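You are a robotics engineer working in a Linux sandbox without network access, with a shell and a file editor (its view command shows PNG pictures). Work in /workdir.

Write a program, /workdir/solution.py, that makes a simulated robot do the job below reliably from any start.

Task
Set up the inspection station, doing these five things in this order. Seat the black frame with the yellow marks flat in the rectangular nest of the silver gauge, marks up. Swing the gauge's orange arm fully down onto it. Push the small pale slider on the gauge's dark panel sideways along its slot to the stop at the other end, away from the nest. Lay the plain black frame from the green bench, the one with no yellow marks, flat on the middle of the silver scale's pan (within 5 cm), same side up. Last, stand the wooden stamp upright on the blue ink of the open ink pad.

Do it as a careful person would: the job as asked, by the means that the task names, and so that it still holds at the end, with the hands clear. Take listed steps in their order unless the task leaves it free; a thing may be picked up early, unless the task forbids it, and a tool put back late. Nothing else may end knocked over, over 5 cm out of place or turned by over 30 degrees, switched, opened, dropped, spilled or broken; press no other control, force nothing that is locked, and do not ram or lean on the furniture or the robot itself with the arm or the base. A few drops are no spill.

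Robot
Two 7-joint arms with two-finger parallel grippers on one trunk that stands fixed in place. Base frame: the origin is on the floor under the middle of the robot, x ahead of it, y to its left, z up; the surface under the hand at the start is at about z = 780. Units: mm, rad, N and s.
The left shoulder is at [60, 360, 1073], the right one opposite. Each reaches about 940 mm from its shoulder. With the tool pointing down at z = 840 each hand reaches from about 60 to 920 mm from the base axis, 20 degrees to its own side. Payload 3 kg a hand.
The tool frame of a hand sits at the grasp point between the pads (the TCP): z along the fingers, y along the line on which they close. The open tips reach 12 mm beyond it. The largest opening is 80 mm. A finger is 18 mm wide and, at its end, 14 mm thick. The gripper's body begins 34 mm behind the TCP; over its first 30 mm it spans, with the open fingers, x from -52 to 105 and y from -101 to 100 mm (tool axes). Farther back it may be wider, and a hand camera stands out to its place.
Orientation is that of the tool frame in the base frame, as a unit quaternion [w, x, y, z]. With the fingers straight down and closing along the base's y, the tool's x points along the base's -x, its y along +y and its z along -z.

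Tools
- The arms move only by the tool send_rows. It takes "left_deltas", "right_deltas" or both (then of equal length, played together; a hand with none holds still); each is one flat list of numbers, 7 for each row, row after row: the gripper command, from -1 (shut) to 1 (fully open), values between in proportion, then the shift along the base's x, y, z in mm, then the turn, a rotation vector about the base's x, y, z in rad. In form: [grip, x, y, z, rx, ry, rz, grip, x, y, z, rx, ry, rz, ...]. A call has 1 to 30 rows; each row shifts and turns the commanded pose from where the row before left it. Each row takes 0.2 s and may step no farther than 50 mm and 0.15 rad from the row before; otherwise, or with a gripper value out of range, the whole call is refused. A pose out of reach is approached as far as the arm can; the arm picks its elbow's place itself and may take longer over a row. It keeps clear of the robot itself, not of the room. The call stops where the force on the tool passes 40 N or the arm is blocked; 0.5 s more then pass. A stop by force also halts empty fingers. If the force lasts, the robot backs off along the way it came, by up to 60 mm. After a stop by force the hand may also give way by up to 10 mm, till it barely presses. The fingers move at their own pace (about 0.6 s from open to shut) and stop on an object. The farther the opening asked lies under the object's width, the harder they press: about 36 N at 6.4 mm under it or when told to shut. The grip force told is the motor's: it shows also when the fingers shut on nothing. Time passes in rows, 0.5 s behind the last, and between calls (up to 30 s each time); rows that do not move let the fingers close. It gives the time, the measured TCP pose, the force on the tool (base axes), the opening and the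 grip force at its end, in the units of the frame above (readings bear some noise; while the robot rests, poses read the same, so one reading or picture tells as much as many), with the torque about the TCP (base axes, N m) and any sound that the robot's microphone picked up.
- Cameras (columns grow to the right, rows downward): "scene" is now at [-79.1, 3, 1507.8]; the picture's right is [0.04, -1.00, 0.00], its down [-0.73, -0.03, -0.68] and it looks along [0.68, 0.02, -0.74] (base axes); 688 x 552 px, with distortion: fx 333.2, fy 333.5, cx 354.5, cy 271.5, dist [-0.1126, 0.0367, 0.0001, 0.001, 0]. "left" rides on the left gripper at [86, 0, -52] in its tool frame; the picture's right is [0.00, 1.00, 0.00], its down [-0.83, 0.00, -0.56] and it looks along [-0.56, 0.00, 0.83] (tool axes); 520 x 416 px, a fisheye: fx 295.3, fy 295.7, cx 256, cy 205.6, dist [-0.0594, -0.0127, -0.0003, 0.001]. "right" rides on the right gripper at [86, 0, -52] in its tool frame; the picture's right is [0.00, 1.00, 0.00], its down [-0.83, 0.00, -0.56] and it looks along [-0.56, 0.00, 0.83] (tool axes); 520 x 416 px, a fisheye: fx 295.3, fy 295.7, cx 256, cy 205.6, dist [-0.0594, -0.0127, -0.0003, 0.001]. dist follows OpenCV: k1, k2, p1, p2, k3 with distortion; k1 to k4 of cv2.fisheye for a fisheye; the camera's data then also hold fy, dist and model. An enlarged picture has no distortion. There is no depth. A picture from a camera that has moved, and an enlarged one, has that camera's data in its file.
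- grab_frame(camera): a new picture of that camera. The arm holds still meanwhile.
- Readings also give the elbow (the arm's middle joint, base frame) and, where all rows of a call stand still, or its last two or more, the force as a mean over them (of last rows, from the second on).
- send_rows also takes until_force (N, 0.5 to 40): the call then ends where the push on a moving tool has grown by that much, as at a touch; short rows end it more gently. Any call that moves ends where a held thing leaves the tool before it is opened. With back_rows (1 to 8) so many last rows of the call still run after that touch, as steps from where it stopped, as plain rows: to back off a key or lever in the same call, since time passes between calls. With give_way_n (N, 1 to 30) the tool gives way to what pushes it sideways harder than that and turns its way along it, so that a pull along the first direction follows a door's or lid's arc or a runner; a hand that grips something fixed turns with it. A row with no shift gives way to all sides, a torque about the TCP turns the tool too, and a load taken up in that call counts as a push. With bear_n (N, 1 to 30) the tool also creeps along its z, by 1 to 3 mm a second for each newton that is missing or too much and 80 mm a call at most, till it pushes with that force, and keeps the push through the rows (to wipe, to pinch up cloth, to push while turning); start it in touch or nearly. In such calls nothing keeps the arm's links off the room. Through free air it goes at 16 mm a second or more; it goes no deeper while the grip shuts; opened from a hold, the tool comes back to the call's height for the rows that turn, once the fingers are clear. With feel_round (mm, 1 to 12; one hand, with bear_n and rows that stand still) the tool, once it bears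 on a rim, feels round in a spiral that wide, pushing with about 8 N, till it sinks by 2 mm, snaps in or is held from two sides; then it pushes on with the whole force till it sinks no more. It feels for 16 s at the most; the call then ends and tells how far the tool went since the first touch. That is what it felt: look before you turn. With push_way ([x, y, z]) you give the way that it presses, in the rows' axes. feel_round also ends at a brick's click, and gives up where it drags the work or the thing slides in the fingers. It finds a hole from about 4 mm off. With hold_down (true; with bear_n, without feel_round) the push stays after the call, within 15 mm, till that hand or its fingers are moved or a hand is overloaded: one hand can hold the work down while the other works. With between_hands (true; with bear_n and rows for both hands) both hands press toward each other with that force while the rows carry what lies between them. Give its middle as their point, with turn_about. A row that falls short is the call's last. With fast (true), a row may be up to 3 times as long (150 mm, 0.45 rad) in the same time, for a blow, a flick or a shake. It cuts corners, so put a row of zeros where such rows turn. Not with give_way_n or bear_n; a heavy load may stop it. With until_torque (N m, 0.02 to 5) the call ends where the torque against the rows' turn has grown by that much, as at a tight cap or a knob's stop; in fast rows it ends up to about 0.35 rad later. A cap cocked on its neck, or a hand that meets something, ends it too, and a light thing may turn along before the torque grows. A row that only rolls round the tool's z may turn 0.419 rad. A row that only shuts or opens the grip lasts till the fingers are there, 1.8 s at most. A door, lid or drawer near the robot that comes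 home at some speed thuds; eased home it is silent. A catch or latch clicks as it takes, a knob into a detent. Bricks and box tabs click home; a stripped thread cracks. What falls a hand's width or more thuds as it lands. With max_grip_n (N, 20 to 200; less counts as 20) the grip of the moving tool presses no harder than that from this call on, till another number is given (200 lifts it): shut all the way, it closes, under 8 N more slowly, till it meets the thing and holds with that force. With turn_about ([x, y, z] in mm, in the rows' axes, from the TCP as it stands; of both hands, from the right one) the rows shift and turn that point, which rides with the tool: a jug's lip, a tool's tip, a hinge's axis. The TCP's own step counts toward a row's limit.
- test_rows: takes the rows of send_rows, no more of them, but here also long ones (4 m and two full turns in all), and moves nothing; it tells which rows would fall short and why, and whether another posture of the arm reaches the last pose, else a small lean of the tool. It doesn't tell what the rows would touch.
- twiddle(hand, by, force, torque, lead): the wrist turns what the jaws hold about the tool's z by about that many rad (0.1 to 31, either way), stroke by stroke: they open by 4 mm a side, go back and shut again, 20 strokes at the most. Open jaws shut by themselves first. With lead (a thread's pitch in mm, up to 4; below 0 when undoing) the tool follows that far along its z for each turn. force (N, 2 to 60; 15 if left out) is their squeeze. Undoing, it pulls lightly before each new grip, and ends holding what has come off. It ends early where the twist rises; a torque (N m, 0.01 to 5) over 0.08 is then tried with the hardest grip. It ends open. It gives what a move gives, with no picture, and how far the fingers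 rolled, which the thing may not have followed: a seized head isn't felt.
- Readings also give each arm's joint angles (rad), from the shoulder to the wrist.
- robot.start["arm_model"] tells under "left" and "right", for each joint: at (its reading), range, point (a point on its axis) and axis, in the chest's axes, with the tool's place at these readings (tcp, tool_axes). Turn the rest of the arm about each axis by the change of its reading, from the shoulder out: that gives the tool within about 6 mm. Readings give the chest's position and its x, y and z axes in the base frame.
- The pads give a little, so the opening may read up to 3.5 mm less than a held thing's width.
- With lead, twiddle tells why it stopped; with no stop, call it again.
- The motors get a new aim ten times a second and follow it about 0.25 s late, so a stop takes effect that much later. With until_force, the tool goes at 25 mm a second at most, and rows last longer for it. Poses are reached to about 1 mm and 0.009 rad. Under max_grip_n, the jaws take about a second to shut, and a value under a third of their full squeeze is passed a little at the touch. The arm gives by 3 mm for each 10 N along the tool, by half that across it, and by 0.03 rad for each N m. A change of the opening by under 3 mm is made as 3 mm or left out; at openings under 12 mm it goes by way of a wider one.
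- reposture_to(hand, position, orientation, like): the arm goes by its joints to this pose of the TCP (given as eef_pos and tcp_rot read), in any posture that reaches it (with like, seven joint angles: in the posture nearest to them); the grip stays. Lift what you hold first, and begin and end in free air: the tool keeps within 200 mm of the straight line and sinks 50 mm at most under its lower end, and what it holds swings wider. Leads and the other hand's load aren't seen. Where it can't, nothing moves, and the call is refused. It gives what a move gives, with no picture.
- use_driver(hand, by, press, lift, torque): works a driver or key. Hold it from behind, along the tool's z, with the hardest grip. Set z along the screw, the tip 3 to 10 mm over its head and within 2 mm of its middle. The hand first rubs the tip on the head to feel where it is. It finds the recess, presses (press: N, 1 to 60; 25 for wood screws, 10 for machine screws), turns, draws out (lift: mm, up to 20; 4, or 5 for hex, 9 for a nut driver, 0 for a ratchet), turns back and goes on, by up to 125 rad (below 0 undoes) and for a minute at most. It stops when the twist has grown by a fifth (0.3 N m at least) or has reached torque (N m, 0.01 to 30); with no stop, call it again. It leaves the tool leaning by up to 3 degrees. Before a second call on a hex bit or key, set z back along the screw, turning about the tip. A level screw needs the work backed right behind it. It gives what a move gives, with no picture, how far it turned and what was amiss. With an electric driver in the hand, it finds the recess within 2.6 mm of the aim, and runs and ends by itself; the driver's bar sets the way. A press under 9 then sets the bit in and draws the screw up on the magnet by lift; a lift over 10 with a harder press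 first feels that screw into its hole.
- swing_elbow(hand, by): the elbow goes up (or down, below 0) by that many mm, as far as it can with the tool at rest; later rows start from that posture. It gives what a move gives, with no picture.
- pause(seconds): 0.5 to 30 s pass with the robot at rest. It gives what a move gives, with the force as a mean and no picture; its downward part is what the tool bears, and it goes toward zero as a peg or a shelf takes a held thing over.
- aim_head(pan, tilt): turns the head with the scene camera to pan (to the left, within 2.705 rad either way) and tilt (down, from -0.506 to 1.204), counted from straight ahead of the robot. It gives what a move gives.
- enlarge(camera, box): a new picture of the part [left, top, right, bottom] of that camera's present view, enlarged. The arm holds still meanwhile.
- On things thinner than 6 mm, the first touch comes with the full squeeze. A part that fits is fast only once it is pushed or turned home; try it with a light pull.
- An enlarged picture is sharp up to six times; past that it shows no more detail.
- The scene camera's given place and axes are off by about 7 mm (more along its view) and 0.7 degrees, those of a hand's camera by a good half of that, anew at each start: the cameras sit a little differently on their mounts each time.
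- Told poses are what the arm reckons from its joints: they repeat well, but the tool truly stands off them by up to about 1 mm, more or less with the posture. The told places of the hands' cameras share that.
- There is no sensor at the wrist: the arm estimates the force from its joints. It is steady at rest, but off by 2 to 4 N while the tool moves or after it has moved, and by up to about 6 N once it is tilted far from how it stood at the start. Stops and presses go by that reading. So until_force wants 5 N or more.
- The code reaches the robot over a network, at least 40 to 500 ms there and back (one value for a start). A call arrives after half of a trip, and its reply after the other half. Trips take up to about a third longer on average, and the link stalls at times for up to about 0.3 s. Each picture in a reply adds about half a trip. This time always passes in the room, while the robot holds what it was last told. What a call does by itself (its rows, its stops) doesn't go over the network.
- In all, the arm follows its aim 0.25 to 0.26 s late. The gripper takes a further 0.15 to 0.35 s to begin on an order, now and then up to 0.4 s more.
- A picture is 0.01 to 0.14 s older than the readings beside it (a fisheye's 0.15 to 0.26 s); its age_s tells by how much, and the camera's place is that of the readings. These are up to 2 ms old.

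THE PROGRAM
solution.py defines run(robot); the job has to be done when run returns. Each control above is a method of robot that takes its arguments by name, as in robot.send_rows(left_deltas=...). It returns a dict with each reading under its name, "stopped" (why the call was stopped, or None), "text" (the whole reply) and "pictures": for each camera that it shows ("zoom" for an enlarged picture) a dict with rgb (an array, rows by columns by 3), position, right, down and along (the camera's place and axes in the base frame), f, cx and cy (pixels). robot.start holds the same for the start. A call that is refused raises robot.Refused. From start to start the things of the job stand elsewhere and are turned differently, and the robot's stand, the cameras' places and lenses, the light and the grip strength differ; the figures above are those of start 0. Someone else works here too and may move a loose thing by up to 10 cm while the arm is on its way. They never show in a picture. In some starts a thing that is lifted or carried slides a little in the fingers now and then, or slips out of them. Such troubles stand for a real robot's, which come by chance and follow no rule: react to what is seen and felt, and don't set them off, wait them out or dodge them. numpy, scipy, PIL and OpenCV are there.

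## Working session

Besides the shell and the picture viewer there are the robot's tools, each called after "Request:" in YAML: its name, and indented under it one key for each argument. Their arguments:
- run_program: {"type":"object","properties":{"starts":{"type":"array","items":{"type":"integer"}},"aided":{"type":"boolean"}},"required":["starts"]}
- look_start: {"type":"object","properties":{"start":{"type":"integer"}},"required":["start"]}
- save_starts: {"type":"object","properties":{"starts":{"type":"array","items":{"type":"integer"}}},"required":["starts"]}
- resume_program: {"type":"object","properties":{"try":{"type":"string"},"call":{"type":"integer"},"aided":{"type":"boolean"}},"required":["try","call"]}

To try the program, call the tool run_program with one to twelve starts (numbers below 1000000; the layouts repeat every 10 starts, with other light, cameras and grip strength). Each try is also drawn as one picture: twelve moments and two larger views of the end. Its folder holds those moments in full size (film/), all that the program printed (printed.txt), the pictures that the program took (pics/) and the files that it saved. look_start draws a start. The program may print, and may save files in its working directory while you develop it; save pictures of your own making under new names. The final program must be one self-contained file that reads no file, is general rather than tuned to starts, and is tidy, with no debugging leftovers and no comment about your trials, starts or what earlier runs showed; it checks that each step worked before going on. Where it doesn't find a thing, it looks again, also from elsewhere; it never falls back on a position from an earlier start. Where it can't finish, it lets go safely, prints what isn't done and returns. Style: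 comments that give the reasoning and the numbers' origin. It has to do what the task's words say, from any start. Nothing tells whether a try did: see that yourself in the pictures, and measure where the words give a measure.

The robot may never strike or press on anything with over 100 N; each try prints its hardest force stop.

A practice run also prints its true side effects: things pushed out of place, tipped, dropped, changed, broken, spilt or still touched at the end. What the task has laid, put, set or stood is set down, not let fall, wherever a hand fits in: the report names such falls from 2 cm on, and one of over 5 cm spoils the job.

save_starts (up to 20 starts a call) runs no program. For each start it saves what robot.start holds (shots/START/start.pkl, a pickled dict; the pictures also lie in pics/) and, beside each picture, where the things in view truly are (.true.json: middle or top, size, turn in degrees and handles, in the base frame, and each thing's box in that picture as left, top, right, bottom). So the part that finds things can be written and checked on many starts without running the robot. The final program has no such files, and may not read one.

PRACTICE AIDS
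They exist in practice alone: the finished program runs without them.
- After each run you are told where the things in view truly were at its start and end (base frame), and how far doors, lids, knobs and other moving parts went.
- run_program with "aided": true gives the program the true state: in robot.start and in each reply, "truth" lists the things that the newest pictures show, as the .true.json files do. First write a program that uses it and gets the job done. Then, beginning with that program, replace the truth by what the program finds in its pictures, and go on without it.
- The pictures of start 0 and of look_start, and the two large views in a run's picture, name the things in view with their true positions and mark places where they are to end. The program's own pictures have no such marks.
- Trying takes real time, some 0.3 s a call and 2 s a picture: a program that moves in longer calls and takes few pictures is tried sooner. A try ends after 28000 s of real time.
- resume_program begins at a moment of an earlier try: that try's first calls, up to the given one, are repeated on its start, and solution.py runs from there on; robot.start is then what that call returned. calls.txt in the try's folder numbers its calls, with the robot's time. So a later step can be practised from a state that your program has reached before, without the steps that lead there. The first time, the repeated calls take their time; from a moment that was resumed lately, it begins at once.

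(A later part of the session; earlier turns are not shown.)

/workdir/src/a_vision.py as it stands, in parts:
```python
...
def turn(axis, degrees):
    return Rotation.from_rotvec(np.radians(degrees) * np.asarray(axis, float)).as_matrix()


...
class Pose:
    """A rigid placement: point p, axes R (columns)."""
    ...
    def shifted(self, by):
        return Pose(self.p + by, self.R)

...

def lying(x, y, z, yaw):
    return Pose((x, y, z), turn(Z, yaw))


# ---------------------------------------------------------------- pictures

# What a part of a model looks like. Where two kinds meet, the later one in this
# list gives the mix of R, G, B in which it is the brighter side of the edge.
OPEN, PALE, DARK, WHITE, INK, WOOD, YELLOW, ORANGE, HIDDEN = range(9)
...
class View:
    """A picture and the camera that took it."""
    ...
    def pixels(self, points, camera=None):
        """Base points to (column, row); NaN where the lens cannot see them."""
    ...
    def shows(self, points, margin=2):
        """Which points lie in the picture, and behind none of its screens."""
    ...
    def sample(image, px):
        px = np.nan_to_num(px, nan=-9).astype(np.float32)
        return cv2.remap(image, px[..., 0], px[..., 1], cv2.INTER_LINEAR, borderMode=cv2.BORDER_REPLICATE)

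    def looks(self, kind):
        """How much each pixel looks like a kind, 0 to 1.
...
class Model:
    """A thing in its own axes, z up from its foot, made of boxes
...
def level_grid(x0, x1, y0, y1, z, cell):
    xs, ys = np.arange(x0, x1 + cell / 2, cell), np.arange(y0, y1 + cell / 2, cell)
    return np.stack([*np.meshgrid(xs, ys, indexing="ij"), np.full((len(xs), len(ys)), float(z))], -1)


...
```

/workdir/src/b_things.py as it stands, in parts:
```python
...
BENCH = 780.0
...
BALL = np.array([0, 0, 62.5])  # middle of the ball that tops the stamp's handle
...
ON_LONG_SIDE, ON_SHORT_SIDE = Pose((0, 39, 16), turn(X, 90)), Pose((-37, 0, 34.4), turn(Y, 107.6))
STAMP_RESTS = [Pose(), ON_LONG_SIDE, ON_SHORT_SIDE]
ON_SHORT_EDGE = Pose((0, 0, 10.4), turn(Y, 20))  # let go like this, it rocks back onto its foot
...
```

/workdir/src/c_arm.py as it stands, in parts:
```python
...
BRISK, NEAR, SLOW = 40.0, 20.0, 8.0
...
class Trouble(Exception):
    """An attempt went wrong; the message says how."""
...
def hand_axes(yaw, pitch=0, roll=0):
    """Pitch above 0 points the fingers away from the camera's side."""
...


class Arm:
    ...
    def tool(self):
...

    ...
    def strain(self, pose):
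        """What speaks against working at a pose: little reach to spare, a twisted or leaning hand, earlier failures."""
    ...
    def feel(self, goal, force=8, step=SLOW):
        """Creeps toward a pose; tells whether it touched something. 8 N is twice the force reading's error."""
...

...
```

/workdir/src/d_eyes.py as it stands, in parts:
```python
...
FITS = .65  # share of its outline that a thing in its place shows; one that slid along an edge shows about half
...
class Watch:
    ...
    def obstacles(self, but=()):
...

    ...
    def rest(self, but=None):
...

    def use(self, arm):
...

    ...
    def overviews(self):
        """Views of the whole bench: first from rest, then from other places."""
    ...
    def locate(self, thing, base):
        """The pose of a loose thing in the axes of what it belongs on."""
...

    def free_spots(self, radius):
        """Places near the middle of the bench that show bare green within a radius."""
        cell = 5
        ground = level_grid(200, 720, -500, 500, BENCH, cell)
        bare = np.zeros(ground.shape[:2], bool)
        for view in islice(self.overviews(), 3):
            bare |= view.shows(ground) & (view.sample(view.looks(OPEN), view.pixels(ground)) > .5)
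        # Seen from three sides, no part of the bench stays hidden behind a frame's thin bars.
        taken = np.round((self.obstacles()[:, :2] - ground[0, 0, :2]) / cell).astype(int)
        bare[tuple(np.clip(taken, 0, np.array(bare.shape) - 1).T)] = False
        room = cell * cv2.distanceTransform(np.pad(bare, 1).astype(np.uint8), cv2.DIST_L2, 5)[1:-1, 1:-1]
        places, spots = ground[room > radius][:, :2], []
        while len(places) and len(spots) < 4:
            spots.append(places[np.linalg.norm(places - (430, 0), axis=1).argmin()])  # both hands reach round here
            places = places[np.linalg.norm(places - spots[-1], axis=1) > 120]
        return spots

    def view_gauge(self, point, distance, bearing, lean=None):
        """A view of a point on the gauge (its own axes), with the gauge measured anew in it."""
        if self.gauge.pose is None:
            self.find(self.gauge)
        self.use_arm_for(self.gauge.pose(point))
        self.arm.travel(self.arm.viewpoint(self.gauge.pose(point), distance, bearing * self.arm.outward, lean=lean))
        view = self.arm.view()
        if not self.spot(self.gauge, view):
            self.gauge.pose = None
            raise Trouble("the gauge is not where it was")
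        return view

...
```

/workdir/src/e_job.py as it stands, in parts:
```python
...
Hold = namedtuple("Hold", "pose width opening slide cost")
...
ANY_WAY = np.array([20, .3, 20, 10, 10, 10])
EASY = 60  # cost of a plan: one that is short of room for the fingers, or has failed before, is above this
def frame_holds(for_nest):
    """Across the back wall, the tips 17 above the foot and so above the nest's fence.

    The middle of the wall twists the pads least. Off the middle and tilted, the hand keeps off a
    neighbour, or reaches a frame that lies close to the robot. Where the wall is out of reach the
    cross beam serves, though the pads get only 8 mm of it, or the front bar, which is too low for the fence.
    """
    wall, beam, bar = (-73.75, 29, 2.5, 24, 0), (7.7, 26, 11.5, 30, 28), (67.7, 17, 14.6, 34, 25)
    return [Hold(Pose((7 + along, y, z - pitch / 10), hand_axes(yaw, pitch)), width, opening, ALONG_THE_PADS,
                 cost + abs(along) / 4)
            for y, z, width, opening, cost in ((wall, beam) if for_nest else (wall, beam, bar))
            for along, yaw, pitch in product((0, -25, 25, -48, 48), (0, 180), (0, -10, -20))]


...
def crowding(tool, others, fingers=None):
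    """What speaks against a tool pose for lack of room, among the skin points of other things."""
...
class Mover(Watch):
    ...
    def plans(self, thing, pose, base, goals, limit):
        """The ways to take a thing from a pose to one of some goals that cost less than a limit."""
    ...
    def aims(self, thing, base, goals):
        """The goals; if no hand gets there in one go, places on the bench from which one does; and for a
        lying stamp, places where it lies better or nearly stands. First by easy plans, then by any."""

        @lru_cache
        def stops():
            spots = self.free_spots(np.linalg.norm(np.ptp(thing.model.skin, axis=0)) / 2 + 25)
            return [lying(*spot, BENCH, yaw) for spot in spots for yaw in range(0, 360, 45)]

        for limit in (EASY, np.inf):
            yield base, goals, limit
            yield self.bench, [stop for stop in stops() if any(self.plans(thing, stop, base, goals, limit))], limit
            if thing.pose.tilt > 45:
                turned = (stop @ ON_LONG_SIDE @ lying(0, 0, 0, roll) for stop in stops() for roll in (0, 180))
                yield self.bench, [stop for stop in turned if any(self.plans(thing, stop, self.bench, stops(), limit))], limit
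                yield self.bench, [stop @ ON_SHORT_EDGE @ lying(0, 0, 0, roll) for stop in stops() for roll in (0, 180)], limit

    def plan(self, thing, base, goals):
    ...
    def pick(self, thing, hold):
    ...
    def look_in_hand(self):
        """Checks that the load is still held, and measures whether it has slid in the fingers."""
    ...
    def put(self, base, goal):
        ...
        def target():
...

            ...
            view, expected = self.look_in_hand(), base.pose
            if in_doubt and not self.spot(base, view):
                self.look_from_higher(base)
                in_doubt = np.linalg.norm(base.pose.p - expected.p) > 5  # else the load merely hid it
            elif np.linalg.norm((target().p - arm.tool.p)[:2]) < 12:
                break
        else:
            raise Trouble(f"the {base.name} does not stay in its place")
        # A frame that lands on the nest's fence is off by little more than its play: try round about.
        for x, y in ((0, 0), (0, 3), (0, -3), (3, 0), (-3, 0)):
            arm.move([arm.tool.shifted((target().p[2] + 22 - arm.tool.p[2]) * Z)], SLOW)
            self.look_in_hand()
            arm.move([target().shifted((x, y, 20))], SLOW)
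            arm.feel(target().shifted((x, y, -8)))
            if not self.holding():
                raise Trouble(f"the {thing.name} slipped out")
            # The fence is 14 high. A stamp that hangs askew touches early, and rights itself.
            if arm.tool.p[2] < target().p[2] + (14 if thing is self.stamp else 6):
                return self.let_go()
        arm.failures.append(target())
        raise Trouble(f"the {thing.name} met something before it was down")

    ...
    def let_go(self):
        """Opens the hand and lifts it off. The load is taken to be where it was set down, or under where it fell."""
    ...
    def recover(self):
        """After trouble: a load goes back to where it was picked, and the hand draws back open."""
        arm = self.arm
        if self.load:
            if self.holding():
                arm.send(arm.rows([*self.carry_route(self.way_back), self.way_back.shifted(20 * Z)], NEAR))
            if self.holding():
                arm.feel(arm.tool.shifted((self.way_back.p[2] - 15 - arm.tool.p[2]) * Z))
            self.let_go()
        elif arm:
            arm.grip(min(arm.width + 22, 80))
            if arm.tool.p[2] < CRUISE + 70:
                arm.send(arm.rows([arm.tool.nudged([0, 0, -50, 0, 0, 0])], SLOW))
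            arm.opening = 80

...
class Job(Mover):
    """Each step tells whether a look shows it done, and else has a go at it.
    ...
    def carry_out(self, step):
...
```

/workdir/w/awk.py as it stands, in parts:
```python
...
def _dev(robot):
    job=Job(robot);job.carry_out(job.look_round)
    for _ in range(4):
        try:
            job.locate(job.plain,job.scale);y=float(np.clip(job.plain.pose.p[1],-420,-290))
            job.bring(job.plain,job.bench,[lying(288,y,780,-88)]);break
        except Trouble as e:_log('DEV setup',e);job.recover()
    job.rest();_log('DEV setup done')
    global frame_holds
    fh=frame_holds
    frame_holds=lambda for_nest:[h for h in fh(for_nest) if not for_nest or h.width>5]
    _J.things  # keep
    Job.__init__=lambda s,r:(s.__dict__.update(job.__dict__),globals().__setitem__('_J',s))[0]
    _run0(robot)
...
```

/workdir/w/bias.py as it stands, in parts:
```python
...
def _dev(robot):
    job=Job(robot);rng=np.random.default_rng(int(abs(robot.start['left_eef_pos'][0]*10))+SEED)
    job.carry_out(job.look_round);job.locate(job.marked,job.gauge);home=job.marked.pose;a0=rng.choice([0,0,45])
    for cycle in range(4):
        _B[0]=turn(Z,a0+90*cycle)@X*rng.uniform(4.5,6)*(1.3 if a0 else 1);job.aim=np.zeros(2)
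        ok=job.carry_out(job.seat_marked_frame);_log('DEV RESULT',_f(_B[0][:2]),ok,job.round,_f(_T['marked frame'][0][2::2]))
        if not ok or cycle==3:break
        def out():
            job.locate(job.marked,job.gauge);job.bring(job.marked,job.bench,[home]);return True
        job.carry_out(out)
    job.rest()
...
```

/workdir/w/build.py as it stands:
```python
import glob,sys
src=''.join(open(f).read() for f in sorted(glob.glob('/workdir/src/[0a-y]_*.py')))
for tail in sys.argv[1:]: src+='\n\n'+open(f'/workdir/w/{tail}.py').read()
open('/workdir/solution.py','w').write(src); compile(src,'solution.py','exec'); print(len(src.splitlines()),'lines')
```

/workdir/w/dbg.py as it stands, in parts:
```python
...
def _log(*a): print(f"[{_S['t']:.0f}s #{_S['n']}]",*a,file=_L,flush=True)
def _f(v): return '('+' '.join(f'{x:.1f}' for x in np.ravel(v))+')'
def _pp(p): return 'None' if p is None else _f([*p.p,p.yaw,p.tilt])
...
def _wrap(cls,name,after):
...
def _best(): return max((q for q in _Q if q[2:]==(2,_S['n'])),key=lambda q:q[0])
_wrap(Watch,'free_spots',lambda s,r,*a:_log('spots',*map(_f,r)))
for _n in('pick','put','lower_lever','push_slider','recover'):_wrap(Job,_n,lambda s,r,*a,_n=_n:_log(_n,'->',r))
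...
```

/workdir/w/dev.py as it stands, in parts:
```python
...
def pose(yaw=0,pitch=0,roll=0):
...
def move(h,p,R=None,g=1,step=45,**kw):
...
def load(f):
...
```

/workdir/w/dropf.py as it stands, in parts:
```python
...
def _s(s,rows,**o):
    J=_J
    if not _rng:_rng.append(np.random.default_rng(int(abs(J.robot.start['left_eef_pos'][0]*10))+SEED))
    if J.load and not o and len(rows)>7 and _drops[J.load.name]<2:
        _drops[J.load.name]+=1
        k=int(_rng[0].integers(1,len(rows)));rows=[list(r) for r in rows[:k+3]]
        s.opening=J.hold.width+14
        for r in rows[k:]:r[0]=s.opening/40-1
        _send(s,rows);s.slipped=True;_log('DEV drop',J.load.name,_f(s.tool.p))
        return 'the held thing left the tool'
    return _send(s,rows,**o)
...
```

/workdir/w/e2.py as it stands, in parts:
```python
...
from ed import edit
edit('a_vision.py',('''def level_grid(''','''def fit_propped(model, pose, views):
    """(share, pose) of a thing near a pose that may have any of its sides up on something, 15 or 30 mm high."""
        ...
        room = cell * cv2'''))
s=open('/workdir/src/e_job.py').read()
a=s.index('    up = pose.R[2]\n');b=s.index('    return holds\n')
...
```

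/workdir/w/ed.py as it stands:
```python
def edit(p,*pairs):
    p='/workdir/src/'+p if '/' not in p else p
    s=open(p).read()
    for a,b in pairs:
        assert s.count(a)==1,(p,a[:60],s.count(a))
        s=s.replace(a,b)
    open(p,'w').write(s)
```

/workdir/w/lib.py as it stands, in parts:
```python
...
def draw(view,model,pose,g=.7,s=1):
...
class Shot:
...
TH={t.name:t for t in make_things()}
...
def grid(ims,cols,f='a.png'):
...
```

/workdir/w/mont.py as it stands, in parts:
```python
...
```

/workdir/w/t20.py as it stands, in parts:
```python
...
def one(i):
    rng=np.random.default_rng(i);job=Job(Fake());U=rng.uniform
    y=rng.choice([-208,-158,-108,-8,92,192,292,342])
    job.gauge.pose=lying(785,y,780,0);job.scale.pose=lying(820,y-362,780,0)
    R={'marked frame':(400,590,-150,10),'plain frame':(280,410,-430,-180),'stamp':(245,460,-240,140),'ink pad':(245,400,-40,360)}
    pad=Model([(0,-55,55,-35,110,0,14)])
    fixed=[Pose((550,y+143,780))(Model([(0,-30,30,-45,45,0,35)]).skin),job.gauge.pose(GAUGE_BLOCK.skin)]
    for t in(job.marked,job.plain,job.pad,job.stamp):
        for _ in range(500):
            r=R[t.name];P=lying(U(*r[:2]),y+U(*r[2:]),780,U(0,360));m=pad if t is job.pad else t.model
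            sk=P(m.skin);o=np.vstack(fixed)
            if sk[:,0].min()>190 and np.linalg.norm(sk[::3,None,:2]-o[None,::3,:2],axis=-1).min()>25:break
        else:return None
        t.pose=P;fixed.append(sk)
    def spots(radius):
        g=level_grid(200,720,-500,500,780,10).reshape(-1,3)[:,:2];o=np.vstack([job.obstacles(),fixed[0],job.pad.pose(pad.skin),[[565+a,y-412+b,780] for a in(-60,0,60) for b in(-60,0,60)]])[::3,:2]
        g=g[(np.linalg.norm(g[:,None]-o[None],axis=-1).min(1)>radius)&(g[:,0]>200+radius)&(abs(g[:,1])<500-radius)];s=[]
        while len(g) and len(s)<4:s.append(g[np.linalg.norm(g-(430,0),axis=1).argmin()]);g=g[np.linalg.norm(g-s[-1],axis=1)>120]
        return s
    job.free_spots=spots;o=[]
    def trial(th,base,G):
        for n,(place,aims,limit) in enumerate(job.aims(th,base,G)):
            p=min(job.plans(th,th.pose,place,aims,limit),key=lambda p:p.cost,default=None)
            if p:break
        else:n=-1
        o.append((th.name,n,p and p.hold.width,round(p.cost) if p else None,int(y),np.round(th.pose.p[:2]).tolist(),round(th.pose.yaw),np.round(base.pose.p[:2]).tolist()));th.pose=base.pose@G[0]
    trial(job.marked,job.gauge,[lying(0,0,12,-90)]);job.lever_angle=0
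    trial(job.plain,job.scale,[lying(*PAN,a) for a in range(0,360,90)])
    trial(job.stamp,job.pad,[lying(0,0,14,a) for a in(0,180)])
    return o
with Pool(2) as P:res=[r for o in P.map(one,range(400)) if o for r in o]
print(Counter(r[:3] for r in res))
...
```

```bash
cd /workdir/w && python3 - <<'E'
from lib import *
ims=[]
for r,n in (('018_start47',28),('018_start47',37),('018_start44',28),('018_start44',115)):
    s=Shot(r,n);P=s.poses['plain frame']
    if s.load:P=s.tool@Pose(*s.load[1:])
    ims.append(draw(s.view,TH['plain frame'].model,P,.6))
grid(ims,2)
E
```

```text
(no output)
```

View /workdir/w/a.png

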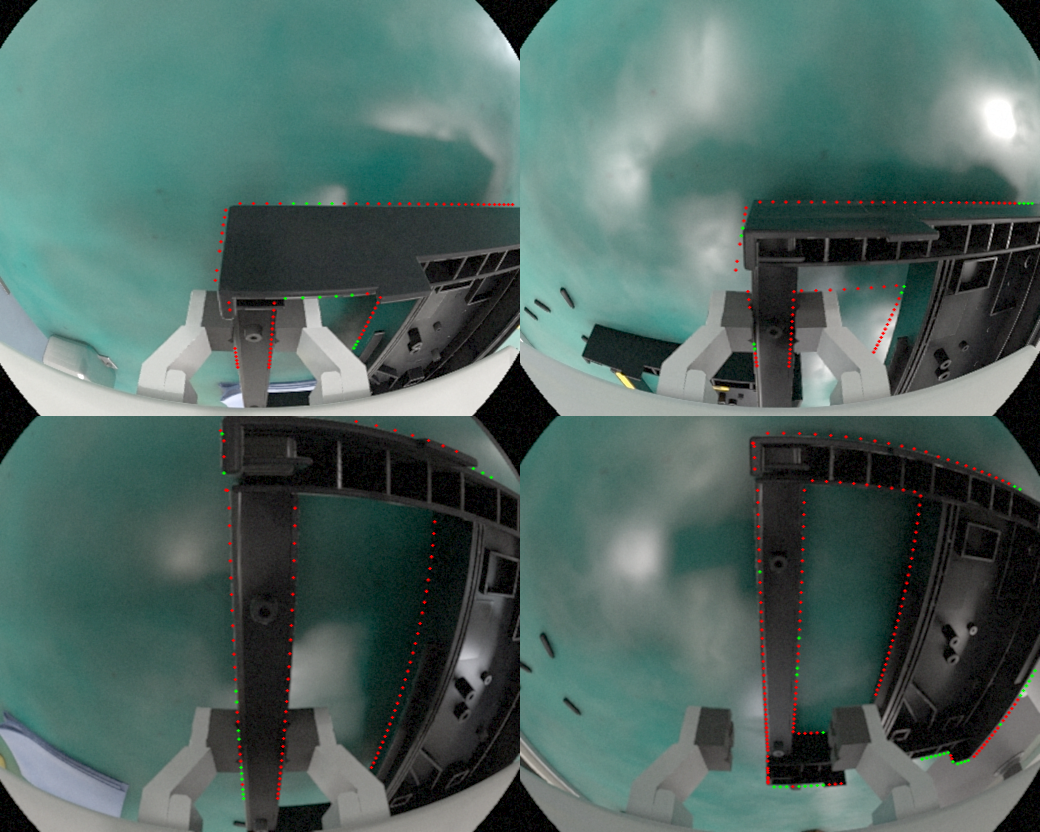

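```bash
cd /workdir && python3 - <<'E'
import sys;sys.path.insert(0,'w')
from ed import edit
s=open('src/d_eyes.py').read()
a=s.index('    def free_spots');b=s.index('    def view_gauge')
new='''    def free_places(self, half):
        """Poses near the middle of the bench in which a rectangle of some half sizes lies on bare green."""
        cell = 5
        ground = level_grid(200, 720, -550, 550, BENCH, cell)
        bare = np.zeros(ground.shape[:2], np.uint8)
        # Glare and the arms hide other parts in each view. The rim of 15 mm covers how far the views differ.
        for view in islice(self.overviews(), 3):
            green = view.shows(ground) & (view.sample(view.looks(OPEN), view.pixels(ground)) > .5)
            bare |= cv2.erode(green.astype(np.uint8), np.ones((7, 7)))
        taken = np.round((self.obstacles()[:, :2] - ground[0, 0, :2]) / cell).astype(int)
        bare[tuple(np.clip(taken, 0, np.array(bare.shape) - 1).T)] = 0
        poses, patch = [], level_grid(-150, 150, -150, 150, 0, cell)
        for yaw in range(0, 360, 45):
            shape = np.all(np.abs(patch @ turn(Z, yaw))[..., :2] < half, axis=-1).astype(np.uint8)
            places = ground[cv2.erode(bare, shape, borderValue=0) > 0]
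            for _ in range(4):
                if len(places):
                    place = places[np.linalg.norm(places - (430, 0, BENCH), axis=1).argmin()]  # both hands reach here
                    places = places[np.linalg.norm(places - place, axis=1) > 120]
                    poses.append(lying(*place, yaw))
        return poses

'''
open('src/d_eyes.py','w').write(s[:a]+new+s[b:])
edit('e_job.py',
('''            spots = self.free_spots(np.linalg.norm(np.ptp(thing.model.skin, axis=0)) / 2 + 25)
            return [lying(*spot, BENCH, yaw) for spot in spots for yaw in range(0, 360, 45)]
''','''            return self.free_places((65, 65) if thing is self.stamp else (110, 90))  # its size and 15 mm round it
'''),
("(7.7, 26, 11.5, 30, 28), (67.7, 17, 14.6, 34, 25)","(7.7, 26, 11.5, 30, 35), (67.7, 17, 14.6, 34, 32)"),
('''        # A frame that lands on the nest's fence is off by little more than its play: try round about.
        for x, y in ((0, 0), (0, 3), (0, -3), (3, 0), (-3, 0)):
            arm.move([arm.tool.shifted((target().p[2] + 22 - arm.tool.p[2]) * Z)], SLOW)
            self.look_in_hand()
''','''        if arm.feel(at_height(arm.tool, target().p[2] + 22)):
            raise Trouble(f"the {thing.name} met something, or slipped, on its way down")
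        # A frame that lands on the nest's fence is off by little more than its play: try round about.
        for x, y in ((0, 0), (0, 3), (0, -3), (3, 0), (-3, 0)) if base is self.gauge else ((0, 0), (0, 0)):
            self.look_in_hand()
'''),
('''                return self.let_go()
''','''                return self.let_go()
            arm.move([at_height(arm.tool, target().p[2] + 22)], SLOW)
'''),
("arm.feel(arm.tool.shifted((self.way_back.p[2] - 15 - arm.tool.p[2]) * Z))","arm.feel(at_height(arm.tool, self.way_back.p[2] - 15))"))
edit('a_vision.py',('''def lying(x, y, z, yaw):
    return Pose((x, y, z), turn(Z, yaw))
''','''def lying(x, y, z, yaw):
    return Pose((x, y, z), turn(Z, yaw))


def at_height(pose, z):
    return Pose((*pose.p[:2], z), pose.R)
'''))
edit('/workdir/w/dbg.py',("_wrap(Watch,'free_spots',lambda s,r,*a:_log('spots',*map(_f,r)))","_wrap(Watch,'free_places',lambda s,r,*a:_log('spots',len(r),*(_f(p.p[:2]) for p in r if abs(p.yaw)<1)))"))
E
grep -l "spots" runs/01[2-8]*/log.txt | tr '\n' ' '; ls runs/018_start47/pics | sed -n 20,40p | tr '\n' ' '; sed -n 100,112p runs/018_start47/calls.txt | cut -c1-100; grep -n "def load" -A10 w/dev.py
```

```text
runs/012_start0/log.txt runs/012_start1/log.txt runs/012_start3/log.txt runs/012_start7/log.txt runs/014_start10/log.txt runs/015_start20/log.txt runs/015_start23/log.txt runs/015_start28/log.txt runs/016_start28/log.txt runs/016_start37/log.txt runs/018_start44/log.txt runs/018_start45/log.txt runs/018_start47/log.txt 024_right.png 026_right.json 026_right.png 032_right.json 032_right.png 038_right.json 038_right.png 042_right.json 042_right.png 044_right.json 044_right.png 049_right.json 049_right.png 054_right.json 054_right.png 059_right.json 059_right.png 063_right.json 063_right.png 077_right.json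 077_right.png 100 186.6 s grab_frame
101 189.8 s send_rows
102 189.8 s grab_frame
103 197.3 s send_rows
104 198.4 s aim_head
105 198.4 s grab_frame
106 199.7 s send_rows
107 199.7 s grab_frame
108 200.9 s send_rows
109 201.0 s grab_frame
110 211.2 s test_rows
111 213.8 s send_rows
112 216.1 s send_rows
35:def load(f):
36-    c=json.load(open(f[:-4]+'.json'))
37-    for k in('position','right','down','along','dist'):
38-        if k in c:c[k]=np.array(c[k])
39-    c['rgb']=cv2.imread(f)[...,::-1].copy()
40-    return c
41-def truth(names=('master',),cam='scene'):
42-    r=S.robot.grab_frame(camera=cam)
43-    for t in r.get('truth',[]):
44-        if any(n in t['name'] for n in names): print('   T',t['name'][:12],{k:v for k,v in t.items() if k in('centre','yaw','tilt','now','foot_top_z','handles')})
45-def grip(h,w,**kw):
```

```bash
cd /workdir/w && ls ../runs/013_start10/pics | head -6 | tr '\n' ' ' && cat > t21.py <<'E'
from lib import *
class Fake:
    start=pickle.load(open('/workdir/shots/0/start.pkl','rb'));Refused=RuntimeError
ims=[]
for i in (10,11,13,16,17,18):
    d=f'/workdir/runs/013_start{i}';ns=[int(f[-7:-4]) for f in sorted(glob.glob(d+'/v*.pkl'))]
    job=Job(Fake());s=Shot(f'013_start{i}',ns[2])
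    for t in job.things:t.pose=s.poses[t.name]
    V=[View(load(sorted(glob.glob(d+'/pics/*scene.png'))[0]))]+[Shot(f'013_start{i}',n).view for n in ns[:2]]
    job.overviews=lambda:iter(V)
    _e=cv2.erode;got=[]
    def er(a,k,**o):
        if o:got.append(a.copy())
        return _e(a,k,**o)
    cv2.erode=er;P=job.free_places((110,90));Q=job.free_places((65,65));cv2.erode=_e
    print(i,len(P),len(Q))
    g=level_grid(200,720,-550,550,780,1.25);px=V[0].pixels(g);im=V[0].sample(np.asarray(V[0].lens['rgb']),px)[...,::-1].copy()
    m=cv2.resize(got[0],im.shape[1::-1],interpolation=cv2.INTER_NEAREST);im[m==0]=im[m==0]*.6+(0,0,90)
    for p in P[::3]:
        c=(p([(-95,-75,0),(95,-75,0),(95,75,0),(-95,75,0)])[:,:2]-(200,-550))/1.25;cv2.polylines(im,[c[:,::-1].astype(np.int32)],True,(255,255,255),1)
    ims.append(cv2.resize(im[::-1,::-1],None,fx=.62,fy=.62,interpolation=cv2.INTER_AREA))
grid(ims,2)
E
python3 t21.py
```

```text
000_left.json 000_left.png 000_right.json 000_right.png 000_scene.json 000_scene.png 10 14 32
11 30 32
13 30 32
16 2 28
17 28 32
18 4 32
```

View /workdir/w/a.png

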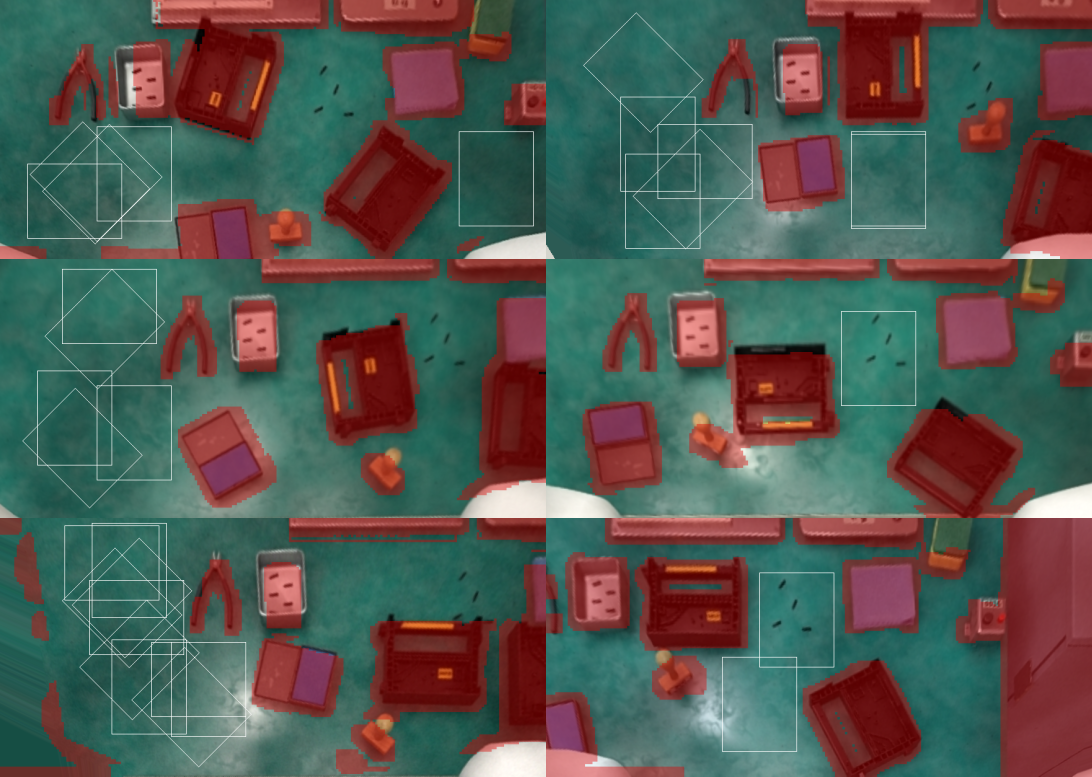

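```bash
cd /workdir/w && sed -i 's/job.free_spots=spots;/job.free_places=lambda half:[lying(*s,780,a) for s in spots(np.hypot(*half)) for a in range(0,360,45)];/; s/range(400)/range(250)/' t20.py && python3 t20.py; cd .. && python3 w/build.py && awk 'length>125{print FILENAME": "FNR": "length}' src/*.py; python3 -m pyflakes solution.py 2>&1 | head; python3 - <<'E'
import re,ast
s=open('/workdir/solution.py').read()
names=set()
for n in ast.walk(ast.parse(s)):
    if isinstance(n,(ast.FunctionDef,ast.ClassDef)):names.add(n.name)
    if isinstance(n,ast.Name) and isinstance(n.ctx,ast.Store):names.add(n.id)
    if isinstance(n,ast.Attribute) and isinstance(n.ctx,ast.Store):names.add(n.attr)
    if isinstance(n,ast.arg):names.add(n.arg)
    if isinstance(n,ast.alias):names.add(n.name)
print([n for n in names if len(re.findall(r'\b'+re.escape(n)+r'\b',s))<2])
E
```

```text
Counter({('stamp', 0, 31): 250, ('marked frame', 0, 2.5): 241, ('plain frame', 0, 2.5): 233, ('plain frame', 0, 14.6): 17, ('marked frame', 1, 2.5): 4, ('marked frame', 1, 14.6): 4, ('marked frame', 2, 2.5): 1})
('marked frame', 2, 2.5, 71, 92, [413.0, 50.0], 170, [785.0, 92.0])
marked frame [ 8.   25.   46.02] 
plain frame [14.  39.1 56. ] 
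stamp [14. 26. 30.] 
1327 lines
src/b_things.py: 41: 133
src/c_arm.py: 71: 135
src/e_job.py: 100: 126
src/e_job.py: 101: 127
src/e_job.py: 157: 129
python3.13: No module named pyflakes
['__matmul__', '__call__', 'run', 'numpy']
```

```bash
cd /workdir && awk 'length>120{print FILENAME":"FNR":"$0}' src/*.py
```

```text
src/b_things.py:41:LEVER_MODEL = Model([(ORANGE, -160, 0, -10.7, 10.7, -5, 5), (HIDDEN, -77, -67, -5, 5, -38, -5), (HIDDEN, -12, 24, -24, 24, -20, 18)],
src/b_things.py:69:    stamp = Model([(WOOD, -30.4, 30.4, -15, 15, 3.2, 16.2), (HIDDEN, -29, 29, -13.5, 13.5, 0, 3.2)],  # the rubber takes ink
src/b_things.py:70:                  [(WOOD, 0, 0, z, radius) for z, radius in ((62.5, 15.5), (52, 12.5), (42, 9.5), (32, 7.5), (22, 8))], 2)
src/b_things.py:82:HAND = Model([(HIDDEN, -52, 52, -101, 101, -150, -34), (HIDDEN, 52, 105, -35, 35, -150, -34)], spacing=50)  # body, camera
src/c_arm.py:71:        return min(np.hypot(*wrist[:2]) - 290, 795 - np.linalg.norm(wrist), np.hypot(*across[:2]) - 280, 3 * twist_left, wrist[0] - 30)
src/c_arm.py:83:        return max(40 - slack, 0) / 2 + 2 * max(-slack, 0) + abs(twist - self.wrist_middle) / 60 + abs(pitch) / 4 + failed
src/e_job.py:42:    holds = [Hold(Pose(BALL + 4.5 * up, hand_axes(np.degrees(np.arctan2(up[1], up[0])) + yaw, pitch)), 31, 44, ANY_WAY, 0)
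src/e_job.py:100:                yield self.bench, [stop for stop in turned if any(self.plans(thing, stop, self.bench, stops(), limit))], limit
src/e_job.py:101:                yield self.bench, [stop @ ON_SHORT_EDGE @ lying(0, 0, 0, roll) for stop in stops() for roll in (0, 180)], limit
src/e_job.py:157:        if share > FITS - .15 and (np.linalg.norm(change.p) > 2.5 or Rotation.from_matrix(change.R).magnitude() > np.radians(3)):
src/e_job.py:167:        body = Model([(HIDDEN, *np.column_stack([thing.model.skin.min(0), thing.model.skin.max(0)]).ravel())], spacing=500)
```

```bash
cd /workdir && python3 - <<'E'
import sys;sys.path.insert(0,'w')
from ed import edit
edit('b_things.py',
('''(HIDDEN, -77, -67, -5, 5, -38, -5), (HIDDEN, -12, 24, -24, 24, -20, 18)],
                    [(HIDDEN, -145, 0, 30, 17)])''','''(HIDDEN, -77, -67, -5, 5, -38, -5),
                     (HIDDEN, -12, 24, -24, 24, -20, 18)], [(HIDDEN, -145, 0, 30, 17)])'''),
('''    stamp = Model([(WOOD, -30.4, 30.4, -15, 15, 3.2, 16.2), (HIDDEN, -29, 29, -13.5, 13.5, 0, 3.2)],  # the rubber takes ink
                  [(WOOD, 0, 0, z, radius) for z, radius in ((62.5, 15.5), (52, 12.5), (42, 9.5), (32, 7.5), (22, 8))], 2)
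''','''    # The stamp's rubber takes ink, so its colour is left open.
    block, rubber = (WOOD, -30.4, 30.4, -15, 15, 3.2, 16.2), (HIDDEN, -29, 29, -13.5, 13.5, 0, 3.2)
    handle = [(WOOD, 0, 0, z, radius) for z, radius in ((62.5, 15.5), (52, 12.5), (42, 9.5), (32, 7.5), (22, 8))]
    stamp = Model([block, rubber], handle, spacing=2)
'''),
('''HAND = Model([(HIDDEN, -52, 52, -101, 101, -150, -34), (HIDDEN, 52, 105, -35, 35, -150, -34)], spacing=50)  # body, camera
''','''# The hand without its fingers, in tool axes: the body and the camera's bulge.
HAND = Model([(HIDDEN, -52, 52, -101, 101, -150, -34), (HIDDEN, 52, 105, -35, 35, -150, -34)], spacing=50)
'''))
edit('c_arm.py',
('''        return min(np.hypot(*wrist[:2]) - 290, 795 - np.linalg.norm(wrist), np.hypot(*across[:2]) - 280, 3 * twist_left, wrist[0] - 30)
''','''        return min(np.hypot(*wrist[:2]) - 290, 795 - np.linalg.norm(wrist), np.hypot(*across[:2]) - 280,
                   3 * twist_left, wrist[0] - 30)
'''),
('''        return max(40 - slack, 0) / 2 + 2 * max(-slack, 0) + abs(twist - self.wrist_middle) / 60 + abs(pitch) / 4 + failed
''','''        stretch = max(40 - slack, 0) / 2 + 2 * max(-slack, 0)
        return stretch + abs(twist - self.wrist_middle) / 60 + abs(pitch) / 4 + failed
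'''))
edit('e_job.py',
('''    holds = [Hold(Pose(BALL + 4.5 * up, hand_axes(np.degrees(np.arctan2(up[1], up[0])) + yaw, pitch)), 31, 44, ANY_WAY, 0)
''','''    upward = np.degrees(np.arctan2(up[1], up[0]))
    holds = [Hold(Pose(BALL + 4.5 * up, hand_axes(upward + yaw, pitch)), 31, 44, ANY_WAY, 0)
'''),
('''        for limit in (EASY, np.inf):
''','''        def leading_to(place, aims, poses):
            return [pose for pose in poses if any(self.plans(thing, pose, place, aims, limit))]

        def resting(rest):
            return [stop @ rest @ lying(0, 0, 0, roll) for stop in stops() for roll in (0, 180)]

        for limit in (EASY, np.inf):
'''),
('''            yield self.bench, [stop for stop in stops() if any(self.plans(thing, stop, base, goals, limit))], limit
''','''            yield self.bench, leading_to(base, goals, stops()), limit
'''),
('''                turned = (stop @ ON_LONG_SIDE @ lying(0, 0, 0, roll) for stop in stops() for roll in (0, 180))
                yield self.bench, [stop for stop in turned if any(self.plans(thing, stop, self.bench, stops(), limit))], limit
                yield self.bench, [stop @ ON_SHORT_EDGE @ lying(0, 0, 0, roll) for stop in stops() for roll in (0, 180)], limit
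''','''                yield self.bench, leading_to(self.bench, stops(), resting(ON_LONG_SIDE)), limit
                yield self.bench, resting(ON_SHORT_EDGE), limit
'''),
('''        if share > FITS - .15 and (np.linalg.norm(change.p) > 2.5 or Rotation.from_matrix(change.R).magnitude() > np.radians(3)):
''','''        slid = np.linalg.norm(change.p) > 2.5 or Rotation.from_matrix(change.R).magnitude() > np.radians(3)
        if slid and share > FITS - .15:
'''),
('''        body = Model([(HIDDEN, *np.column_stack([thing.model.skin.min(0), thing.model.skin.max(0)]).ravel())], spacing=500)
''','''        bounds = np.column_stack([thing.model.skin.min(0), thing.model.skin.max(0)])
        body = Model([(HIDDEN, *bounds.ravel())], spacing=500)
'''))
E
awk 'length>120{print FILENAME":"FNR":"$0}' src/*.py
cat > w/short.py <<'E'
# stamp only: lays it on its short side on a free place (by the reverse of the standing-up move), then does the step
def _dev(robot):
    job=Job(robot);rng=np.random.default_rng(int(abs(robot.start['left_eef_pos'][0]*10)))
    job.carry_out(job.look_round);st=job.stamp
    for cycle in range(2):
        try:
            job.locate(st,job.pad);others=job.obstacles(but=[st]);opts=[]
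            for stop in job.free_places((70,70)):
                Q=stop@ON_SHORT_SIDE
                for h in [Hold(Pose(BALL+2*Q.R[2],hand_axes(y,p)),31,50,ANY_WAY,0) for y,p in((180,-80),(0,80))]:
                    for a in job.arms:
                        for flip in(0,180):
                            s0=st.pose@lying(0,0,0,flip)@h.pose;s1=(Q@h.pose).shifted(6*Z)
                            opts.append((a.strain(s0)+a.strain(s1)+crowding(s0,others)+crowding(s1,others)+rng.uniform(0,25),a,h,flip,Q))
            c,a,h,flip,Q=min(opts,key=lambda o:o[0]);_log('DEV lay',round(c),a.side,_pp(Q))
            st.pose=st.pose@lying(0,0,0,flip);job.use(a);st.doubted_at=st.pose.p;job.pick(st,h);job.put(job.bench,Q.shifted(3*Z))
        except Trouble as e:
            _log('DEV setup',e);job.recover()
        st.rests=STAMP_RESTS;job.troubled=True
        ok=job.carry_out(job.stand_stamp);_log('DEV RESULT',ok,job.round,_f(_T['stamp'][0][2::2]))
        if not ok:break
    job.rest()
_run=_dev
E
python3 w/build.py dbg short
```

```text
1443 lines
```

Request:
run_program:
  starts: [50,53,58]
  aided: true

```text
start 50: the program ran to its end; ended at 407 s after 170 calls; force stops 0; side effects: none; picture: runs/019_start50/film.png
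truly, at the start (base frame, mm): yellow-marked master frame middle [565.0, 70.0, 798.0], turned 162.0 degrees; gauge nest top [785.0, 92.0, 792.0], turned -90.0 degrees; gauge arm middle [922.0, 85.0, 935.0], turned to 85.0 degrees (shut 0.0, open 108.0); gauge switch middle [760.0, -62.0, 833.0], slid to 0.0 (shut 0.0, open 18.0); plastic frame middle [333.0, -229.0, 798.0], turned -39.0 degrees; kitchen scale pan top [838.0, -270.0, 798.0], turned -90.0 degrees; rubber stamp middle [260.0, -40.0, 819.0], turned 94.0 degrees; ink pad top [253.0, 65.0, 794.0], turned 7.0 degrees; blue wiping cloth middle [565.0, -320.0, 783.0], its own corners [[501.0, -263.0, 781.0], [500.0, -269.0, 783.0], [503.0, -269.0, 784.0], [506.0, -264.0, 786.0]], 27% lying open; plastic offcut middle [500.0, -169.0, 783.0], turned -87.0 degrees; offcut tin middle [550.0, 235.0, 797.0], turned -87.0 degrees; plastic offcut middle [549.0, -145.0, 783.0], turned -23.0 degrees; plastic offcut middle [515.0, 251.0, 787.0], turned -102.0 degrees; kitchen scale tare button middle [707.0, -344.0, 799.0], slid to -0.0 (shut 0.0, open 2.0); plastic offcut middle [551.0, 251.0, 787.0], turned -85.0 degrees; count key middle [487.0, -509.0, 824.0], slid to -0.0 (shut 0.0, open 5.0)
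truly, at the end (base frame, mm): yellow-marked master frame middle [565.0, 70.0, 798.0], turned 162.0 degrees; gauge nest top [785.0, 92.0, 792.0], turned -90.0 degrees; gauge arm middle [922.0, 85.0, 935.0], turned to 85.0 degrees (shut 0.0, open 108.0); gauge switch middle [760.0, -62.0, 833.0], slid to 0.0 (shut 0.0, open 18.0); plastic frame middle [333.0, -229.0, 798.0], turned -39.0 degrees; kitchen scale pan top [838.0, -270.0, 798.0], turned -90.0 degrees; rubber stamp middle [252.0, 66.0, 833.0], turned -174.0 degrees; ink pad top [253.0, 65.0, 794.0], turned 7.0 degrees; count key middle [487.0, -509.0, 824.0], slid to -0.0 (shut 0.0, open 5.0); hand brush middle [520.0, -810.0, 919.0], turned -87.0 degrees; black nipper handle middle [556.0, 393.0, 785.0], turned to 20.0 degrees (shut 0.0, open 20.0)
truly, parts that move: gauge arm turns from 0 (shut) to 108 (open) degrees: 85 at the start, 85 to 85 on the way, 85 at the end; gauge switch slides from 0 (shut) to 18 (open) mm: 0 at the start, 0 to 0 on the way, 0 at the end; kitchen scale tare button slides from 0 (shut) to 2 (open) mm: -0 at the start, -0 to -0 on the way, -0 at the end; count key slides from 0 (shut) to 5 (open) mm: -0 at the start, -0 to -0 on the way, -0 at the end; zero key slides from 0 (shut) to 5 (open) mm: -0 at the start, -0 to -0 on the way, -0 at the end; black nipper handle turns from 0 (shut) to 20 (open) degrees: 20 at the start, 20 to 20 on the way, 20 at the end; top drawer slides from 0 (shut) to 380 (open) mm: 0 at the start, 0 to 0 on the way, 0 at the end; middle drawer slides from 0 (shut) to 380 (open) mm: 0 at the start, 0 to 0 on the way, 0 at the end

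start 53: the program crashed; ended at 63 s after 26 calls; force stops 0; side effects: none; picture: runs/019_start53/film.png
truly, at the start (base frame, mm): yellow-marked master frame middle [456.0, -184.0, 798.0], turned 9.0 degrees; gauge nest top [785.0, -108.0, 792.0], turned -90.0 degrees; gauge arm middle [922.0, -115.0, 935.0], turned to 85.0 degrees (shut 0.0, open 108.0); gauge switch middle [760.0, -262.0, 833.0], slid to 0.0 (shut 0.0, open 18.0); plastic frame middle [376.0, -503.0, 798.0], turned -5.0 degrees; kitchen scale pan top [838.0, -470.0, 798.0], turned -90.0 degrees; rubber stamp middle [282.0, -218.0, 819.0], turned 44.0 degrees; ink pad top [293.0, 87.0, 794.0], turned -62.0 degrees; offcut tin middle [550.0, 35.0, 797.0], turned -87.0 degrees; plastic offcut middle [510.0, -309.0, 783.0], turned -63.0 degrees; plastic offcut middle [500.0, -369.0, 783.0], turned -87.0 degrees; sprue nippers middle [563.0, 152.0, 785.0], turned 6.0 degrees; ink pad middle [325.0, 104.0, 788.0], turned -62.0 degrees; black nipper handle middle [556.0, 193.0, 785.0], turned to 20.0 degrees (shut 0.0, open 20.0); blue wiping cloth middle [565.0, -520.0, 783.0], its own corners [[501.0, -463.0, 781.0], [500.0, -469.0, 783.0], [503.0, -469.0, 784.0], [506.0, -464.0, 786.0]], 27% lying open
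truly, at the end (base frame, mm): yellow-marked master frame middle [456.0, -184.0, 798.0], turned 9.0 degrees; gauge nest top [785.0, -108.0, 792.0], turned -90.0 degrees; gauge arm middle [922.0, -115.0, 935.0], turned to 85.0 degrees (shut 0.0, open 108.0); gauge switch middle [760.0, -262.0, 833.0], slid to 0.0 (shut 0.0, open 18.0); plastic frame middle [376.0, -503.0, 798.0], turned -5.0 degrees; kitchen scale pan top [838.0, -470.0, 798.0], turned -90.0 degrees; rubber stamp middle [282.0, -218.0, 819.0], turned 44.0 degrees; ink pad top [293.0, 87.0, 794.0], turned -62.0 degrees; stretch film roll middle [580.0, 760.0, 905.0], turned -90.0 degrees; count key middle [487.0, -709.0, 824.0], slid to -0.0 (shut 0.0, open 5.0); blue wiping cloth middle [565.0, -520.0, 783.0], its own corners [[501.0, -463.0, 781.0], [500.0, -469.0, 783.0], [503.0, -469.0, 784.0], [506.0, -464.0, 786.0]], 27% lying open; zero key middle [487.0, -734.0, 824.0], slid to -0.0 (shut 0.0, open 5.0); plastic offcut middle [500.0, -369.0, 783.0], turned -87.0 degrees
truly, parts that move: gauge arm turns from 0 (shut) to 108 (open) degrees: 85 at the start, 85 to 85 on the way, 85 at the end; gauge switch slides from 0 (shut) to 18 (open) mm: 0 at the start, 0 to 0 on the way, 0 at the end; black nipper handle turns from 0 (shut) to 20 (open) degrees: 20 at the start, 20 to 20 on the way, 20 at the end; count key slides from 0 (shut) to 5 (open) mm: -0 at the start, -0 to -0 on the way, -0 at the end; zero key slides from 0 (shut) to 5 (open) mm: -0 at the start, -0 to -0 on the way, -0 at the end; kitchen scale tare button slides from 0 (shut) to 2 (open) mm: -0 at the start, -0 to -0 on the way, -0 at the end
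Traceback (most recent call last):
  File "solution.py", line 1417, in run
    try:_run(_R(robot))
        ~~~~^^^^^^^^^^^
  File "solution.py", line 1435, in _dev
    c,a,h,flip,Q=min(opts,key=lambda o:o[0]);_log('DEV lay',round(c),a.side,_pp(Q))
                                                            ~~~~~^^^
OverflowError: cannot convert float infinity to integer

start 58: the program crashed; ended at 68 s after 26 calls; force stops 0; side effects: none; picture: runs/019_start58/film.png
truly, at the start (base frame, mm): yellow-marked master frame middle [540.0, 257.0, 798.0], turned -90.0 degrees; gauge nest top [785.0, 292.0, 792.0], turned -90.0 degrees; gauge arm middle [922.0, 285.0, 935.0], turned to 85.0 degrees (shut 0.0, open 108.0); gauge switch middle [760.0, 138.0, 833.0], slid to 0.0 (shut 0.0, open 18.0); plastic frame middle [301.0, -85.0, 798.0], turned 28.0 degrees; kitchen scale pan top [838.0, -70.0, 798.0], turned -90.0 degrees; rubber stamp middle [395.0, 290.0, 819.0], turned -52.0 degrees; ink pad top [290.0, 511.0, 794.0], turned 13.0 degrees; blue wiping cloth middle [565.0, -120.0, 783.0], its own corners [[501.0, -63.0, 781.0], [500.0, -69.0, 783.0], [503.0, -69.0, 784.0], [506.0, -64.0, 786.0]], 27% lying open; plastic offcut middle [500.0, 31.0, 783.0], turned -87.0 degrees; plastic offcut middle [549.0, 55.0, 783.0], turned -23.0 degrees; plastic offcut middle [510.0, 91.0, 783.0], turned -63.0 degrees; kitchen scale tare button middle [707.0, -144.0, 799.0], slid to -0.0 (shut 0.0, open 2.0); count key middle [487.0, -309.0, 824.0], slid to -0.0 (shut 0.0, open 5.0); zero key middle [487.0, -334.0, 824.0], slid to -0.0 (shut 0.0, open 5.0); sponge middle [670.0, -250.0, 796.0]
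truly, at the end (base frame, mm): yellow-marked master frame middle [540.0, 257.0, 798.0], turned -90.0 degrees; gauge nest top [785.0, 292.0, 792.0], turned -90.0 degrees; gauge arm middle [922.0, 285.0, 935.0], turned to 85.0 degrees (shut 0.0, open 108.0); gauge switch middle [760.0, 138.0, 833.0], slid to 0.0 (shut 0.0, open 18.0); plastic frame middle [301.0, -85.0, 798.0], turned 28.0 degrees; kitchen scale pan top [838.0, -70.0, 798.0], turned -90.0 degrees; rubber stamp middle [395.0, 290.0, 819.0], turned -52.0 degrees; ink pad top [290.0, 511.0, 794.0], turned 13.0 degrees; hand brush middle [520.0, -610.0, 919.0], turned -87.0 degrees; zero key middle [487.0, -334.0, 824.0], slid to -0.0 (shut 0.0, open 5.0); offcut tin middle [550.0, 435.0, 797.0], turned -87.0 degrees; sprue nippers middle [563.0, 552.0, 785.0], turned 6.0 degrees; count key middle [487.0, -309.0, 824.0], slid to -0.0 (shut 0.0, open 5.0); black nipper handle middle [556.0, 593.0, 785.0], turned to 20.0 degrees (shut 0.0, open 20.0); dustpan middle [740.0, -620.0, 912.0], turned -90.0 degrees
truly, parts that move: gauge arm turns from 0 (shut) to 108 (open) degrees: 85 at the start, 85 to 85 on the way, 85 at the end; gauge switch slides from 0 (shut) to 18 (open) mm: 0 at the start, 0 to 0 on the way, 0 at the end; kitchen scale tare button slides from 0 (shut) to 2 (open) mm: -0 at the start, -0 to -0 on the way, -0 at the end; count key slides from 0 (shut) to 5 (open) mm: -0 at the start, -0 to -0 on the way, -0 at the end; zero key slides from 0 (shut) to 5 (open) mm: -0 at the start, -0 to -0 on the way, -0 at the end; black nipper handle turns from 0 (shut) to 20 (open) degrees: 20 at the start, 20 to 20 on the way, 20 at the end
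Traceback (most recent call last):
  File "solution.py", line 1417, in run
    try:_run(_R(robot))
        ~~~~^^^^^^^^^^^
  File "solution.py", line 1435, in _dev
    c,a,h,flip,Q=min(opts,key=lambda o:o[0]);_log('DEV lay',round(c),a.side,_pp(Q))
                                                            ~~~~~^^^
OverflowError: cannot convert float infinity to integer
```

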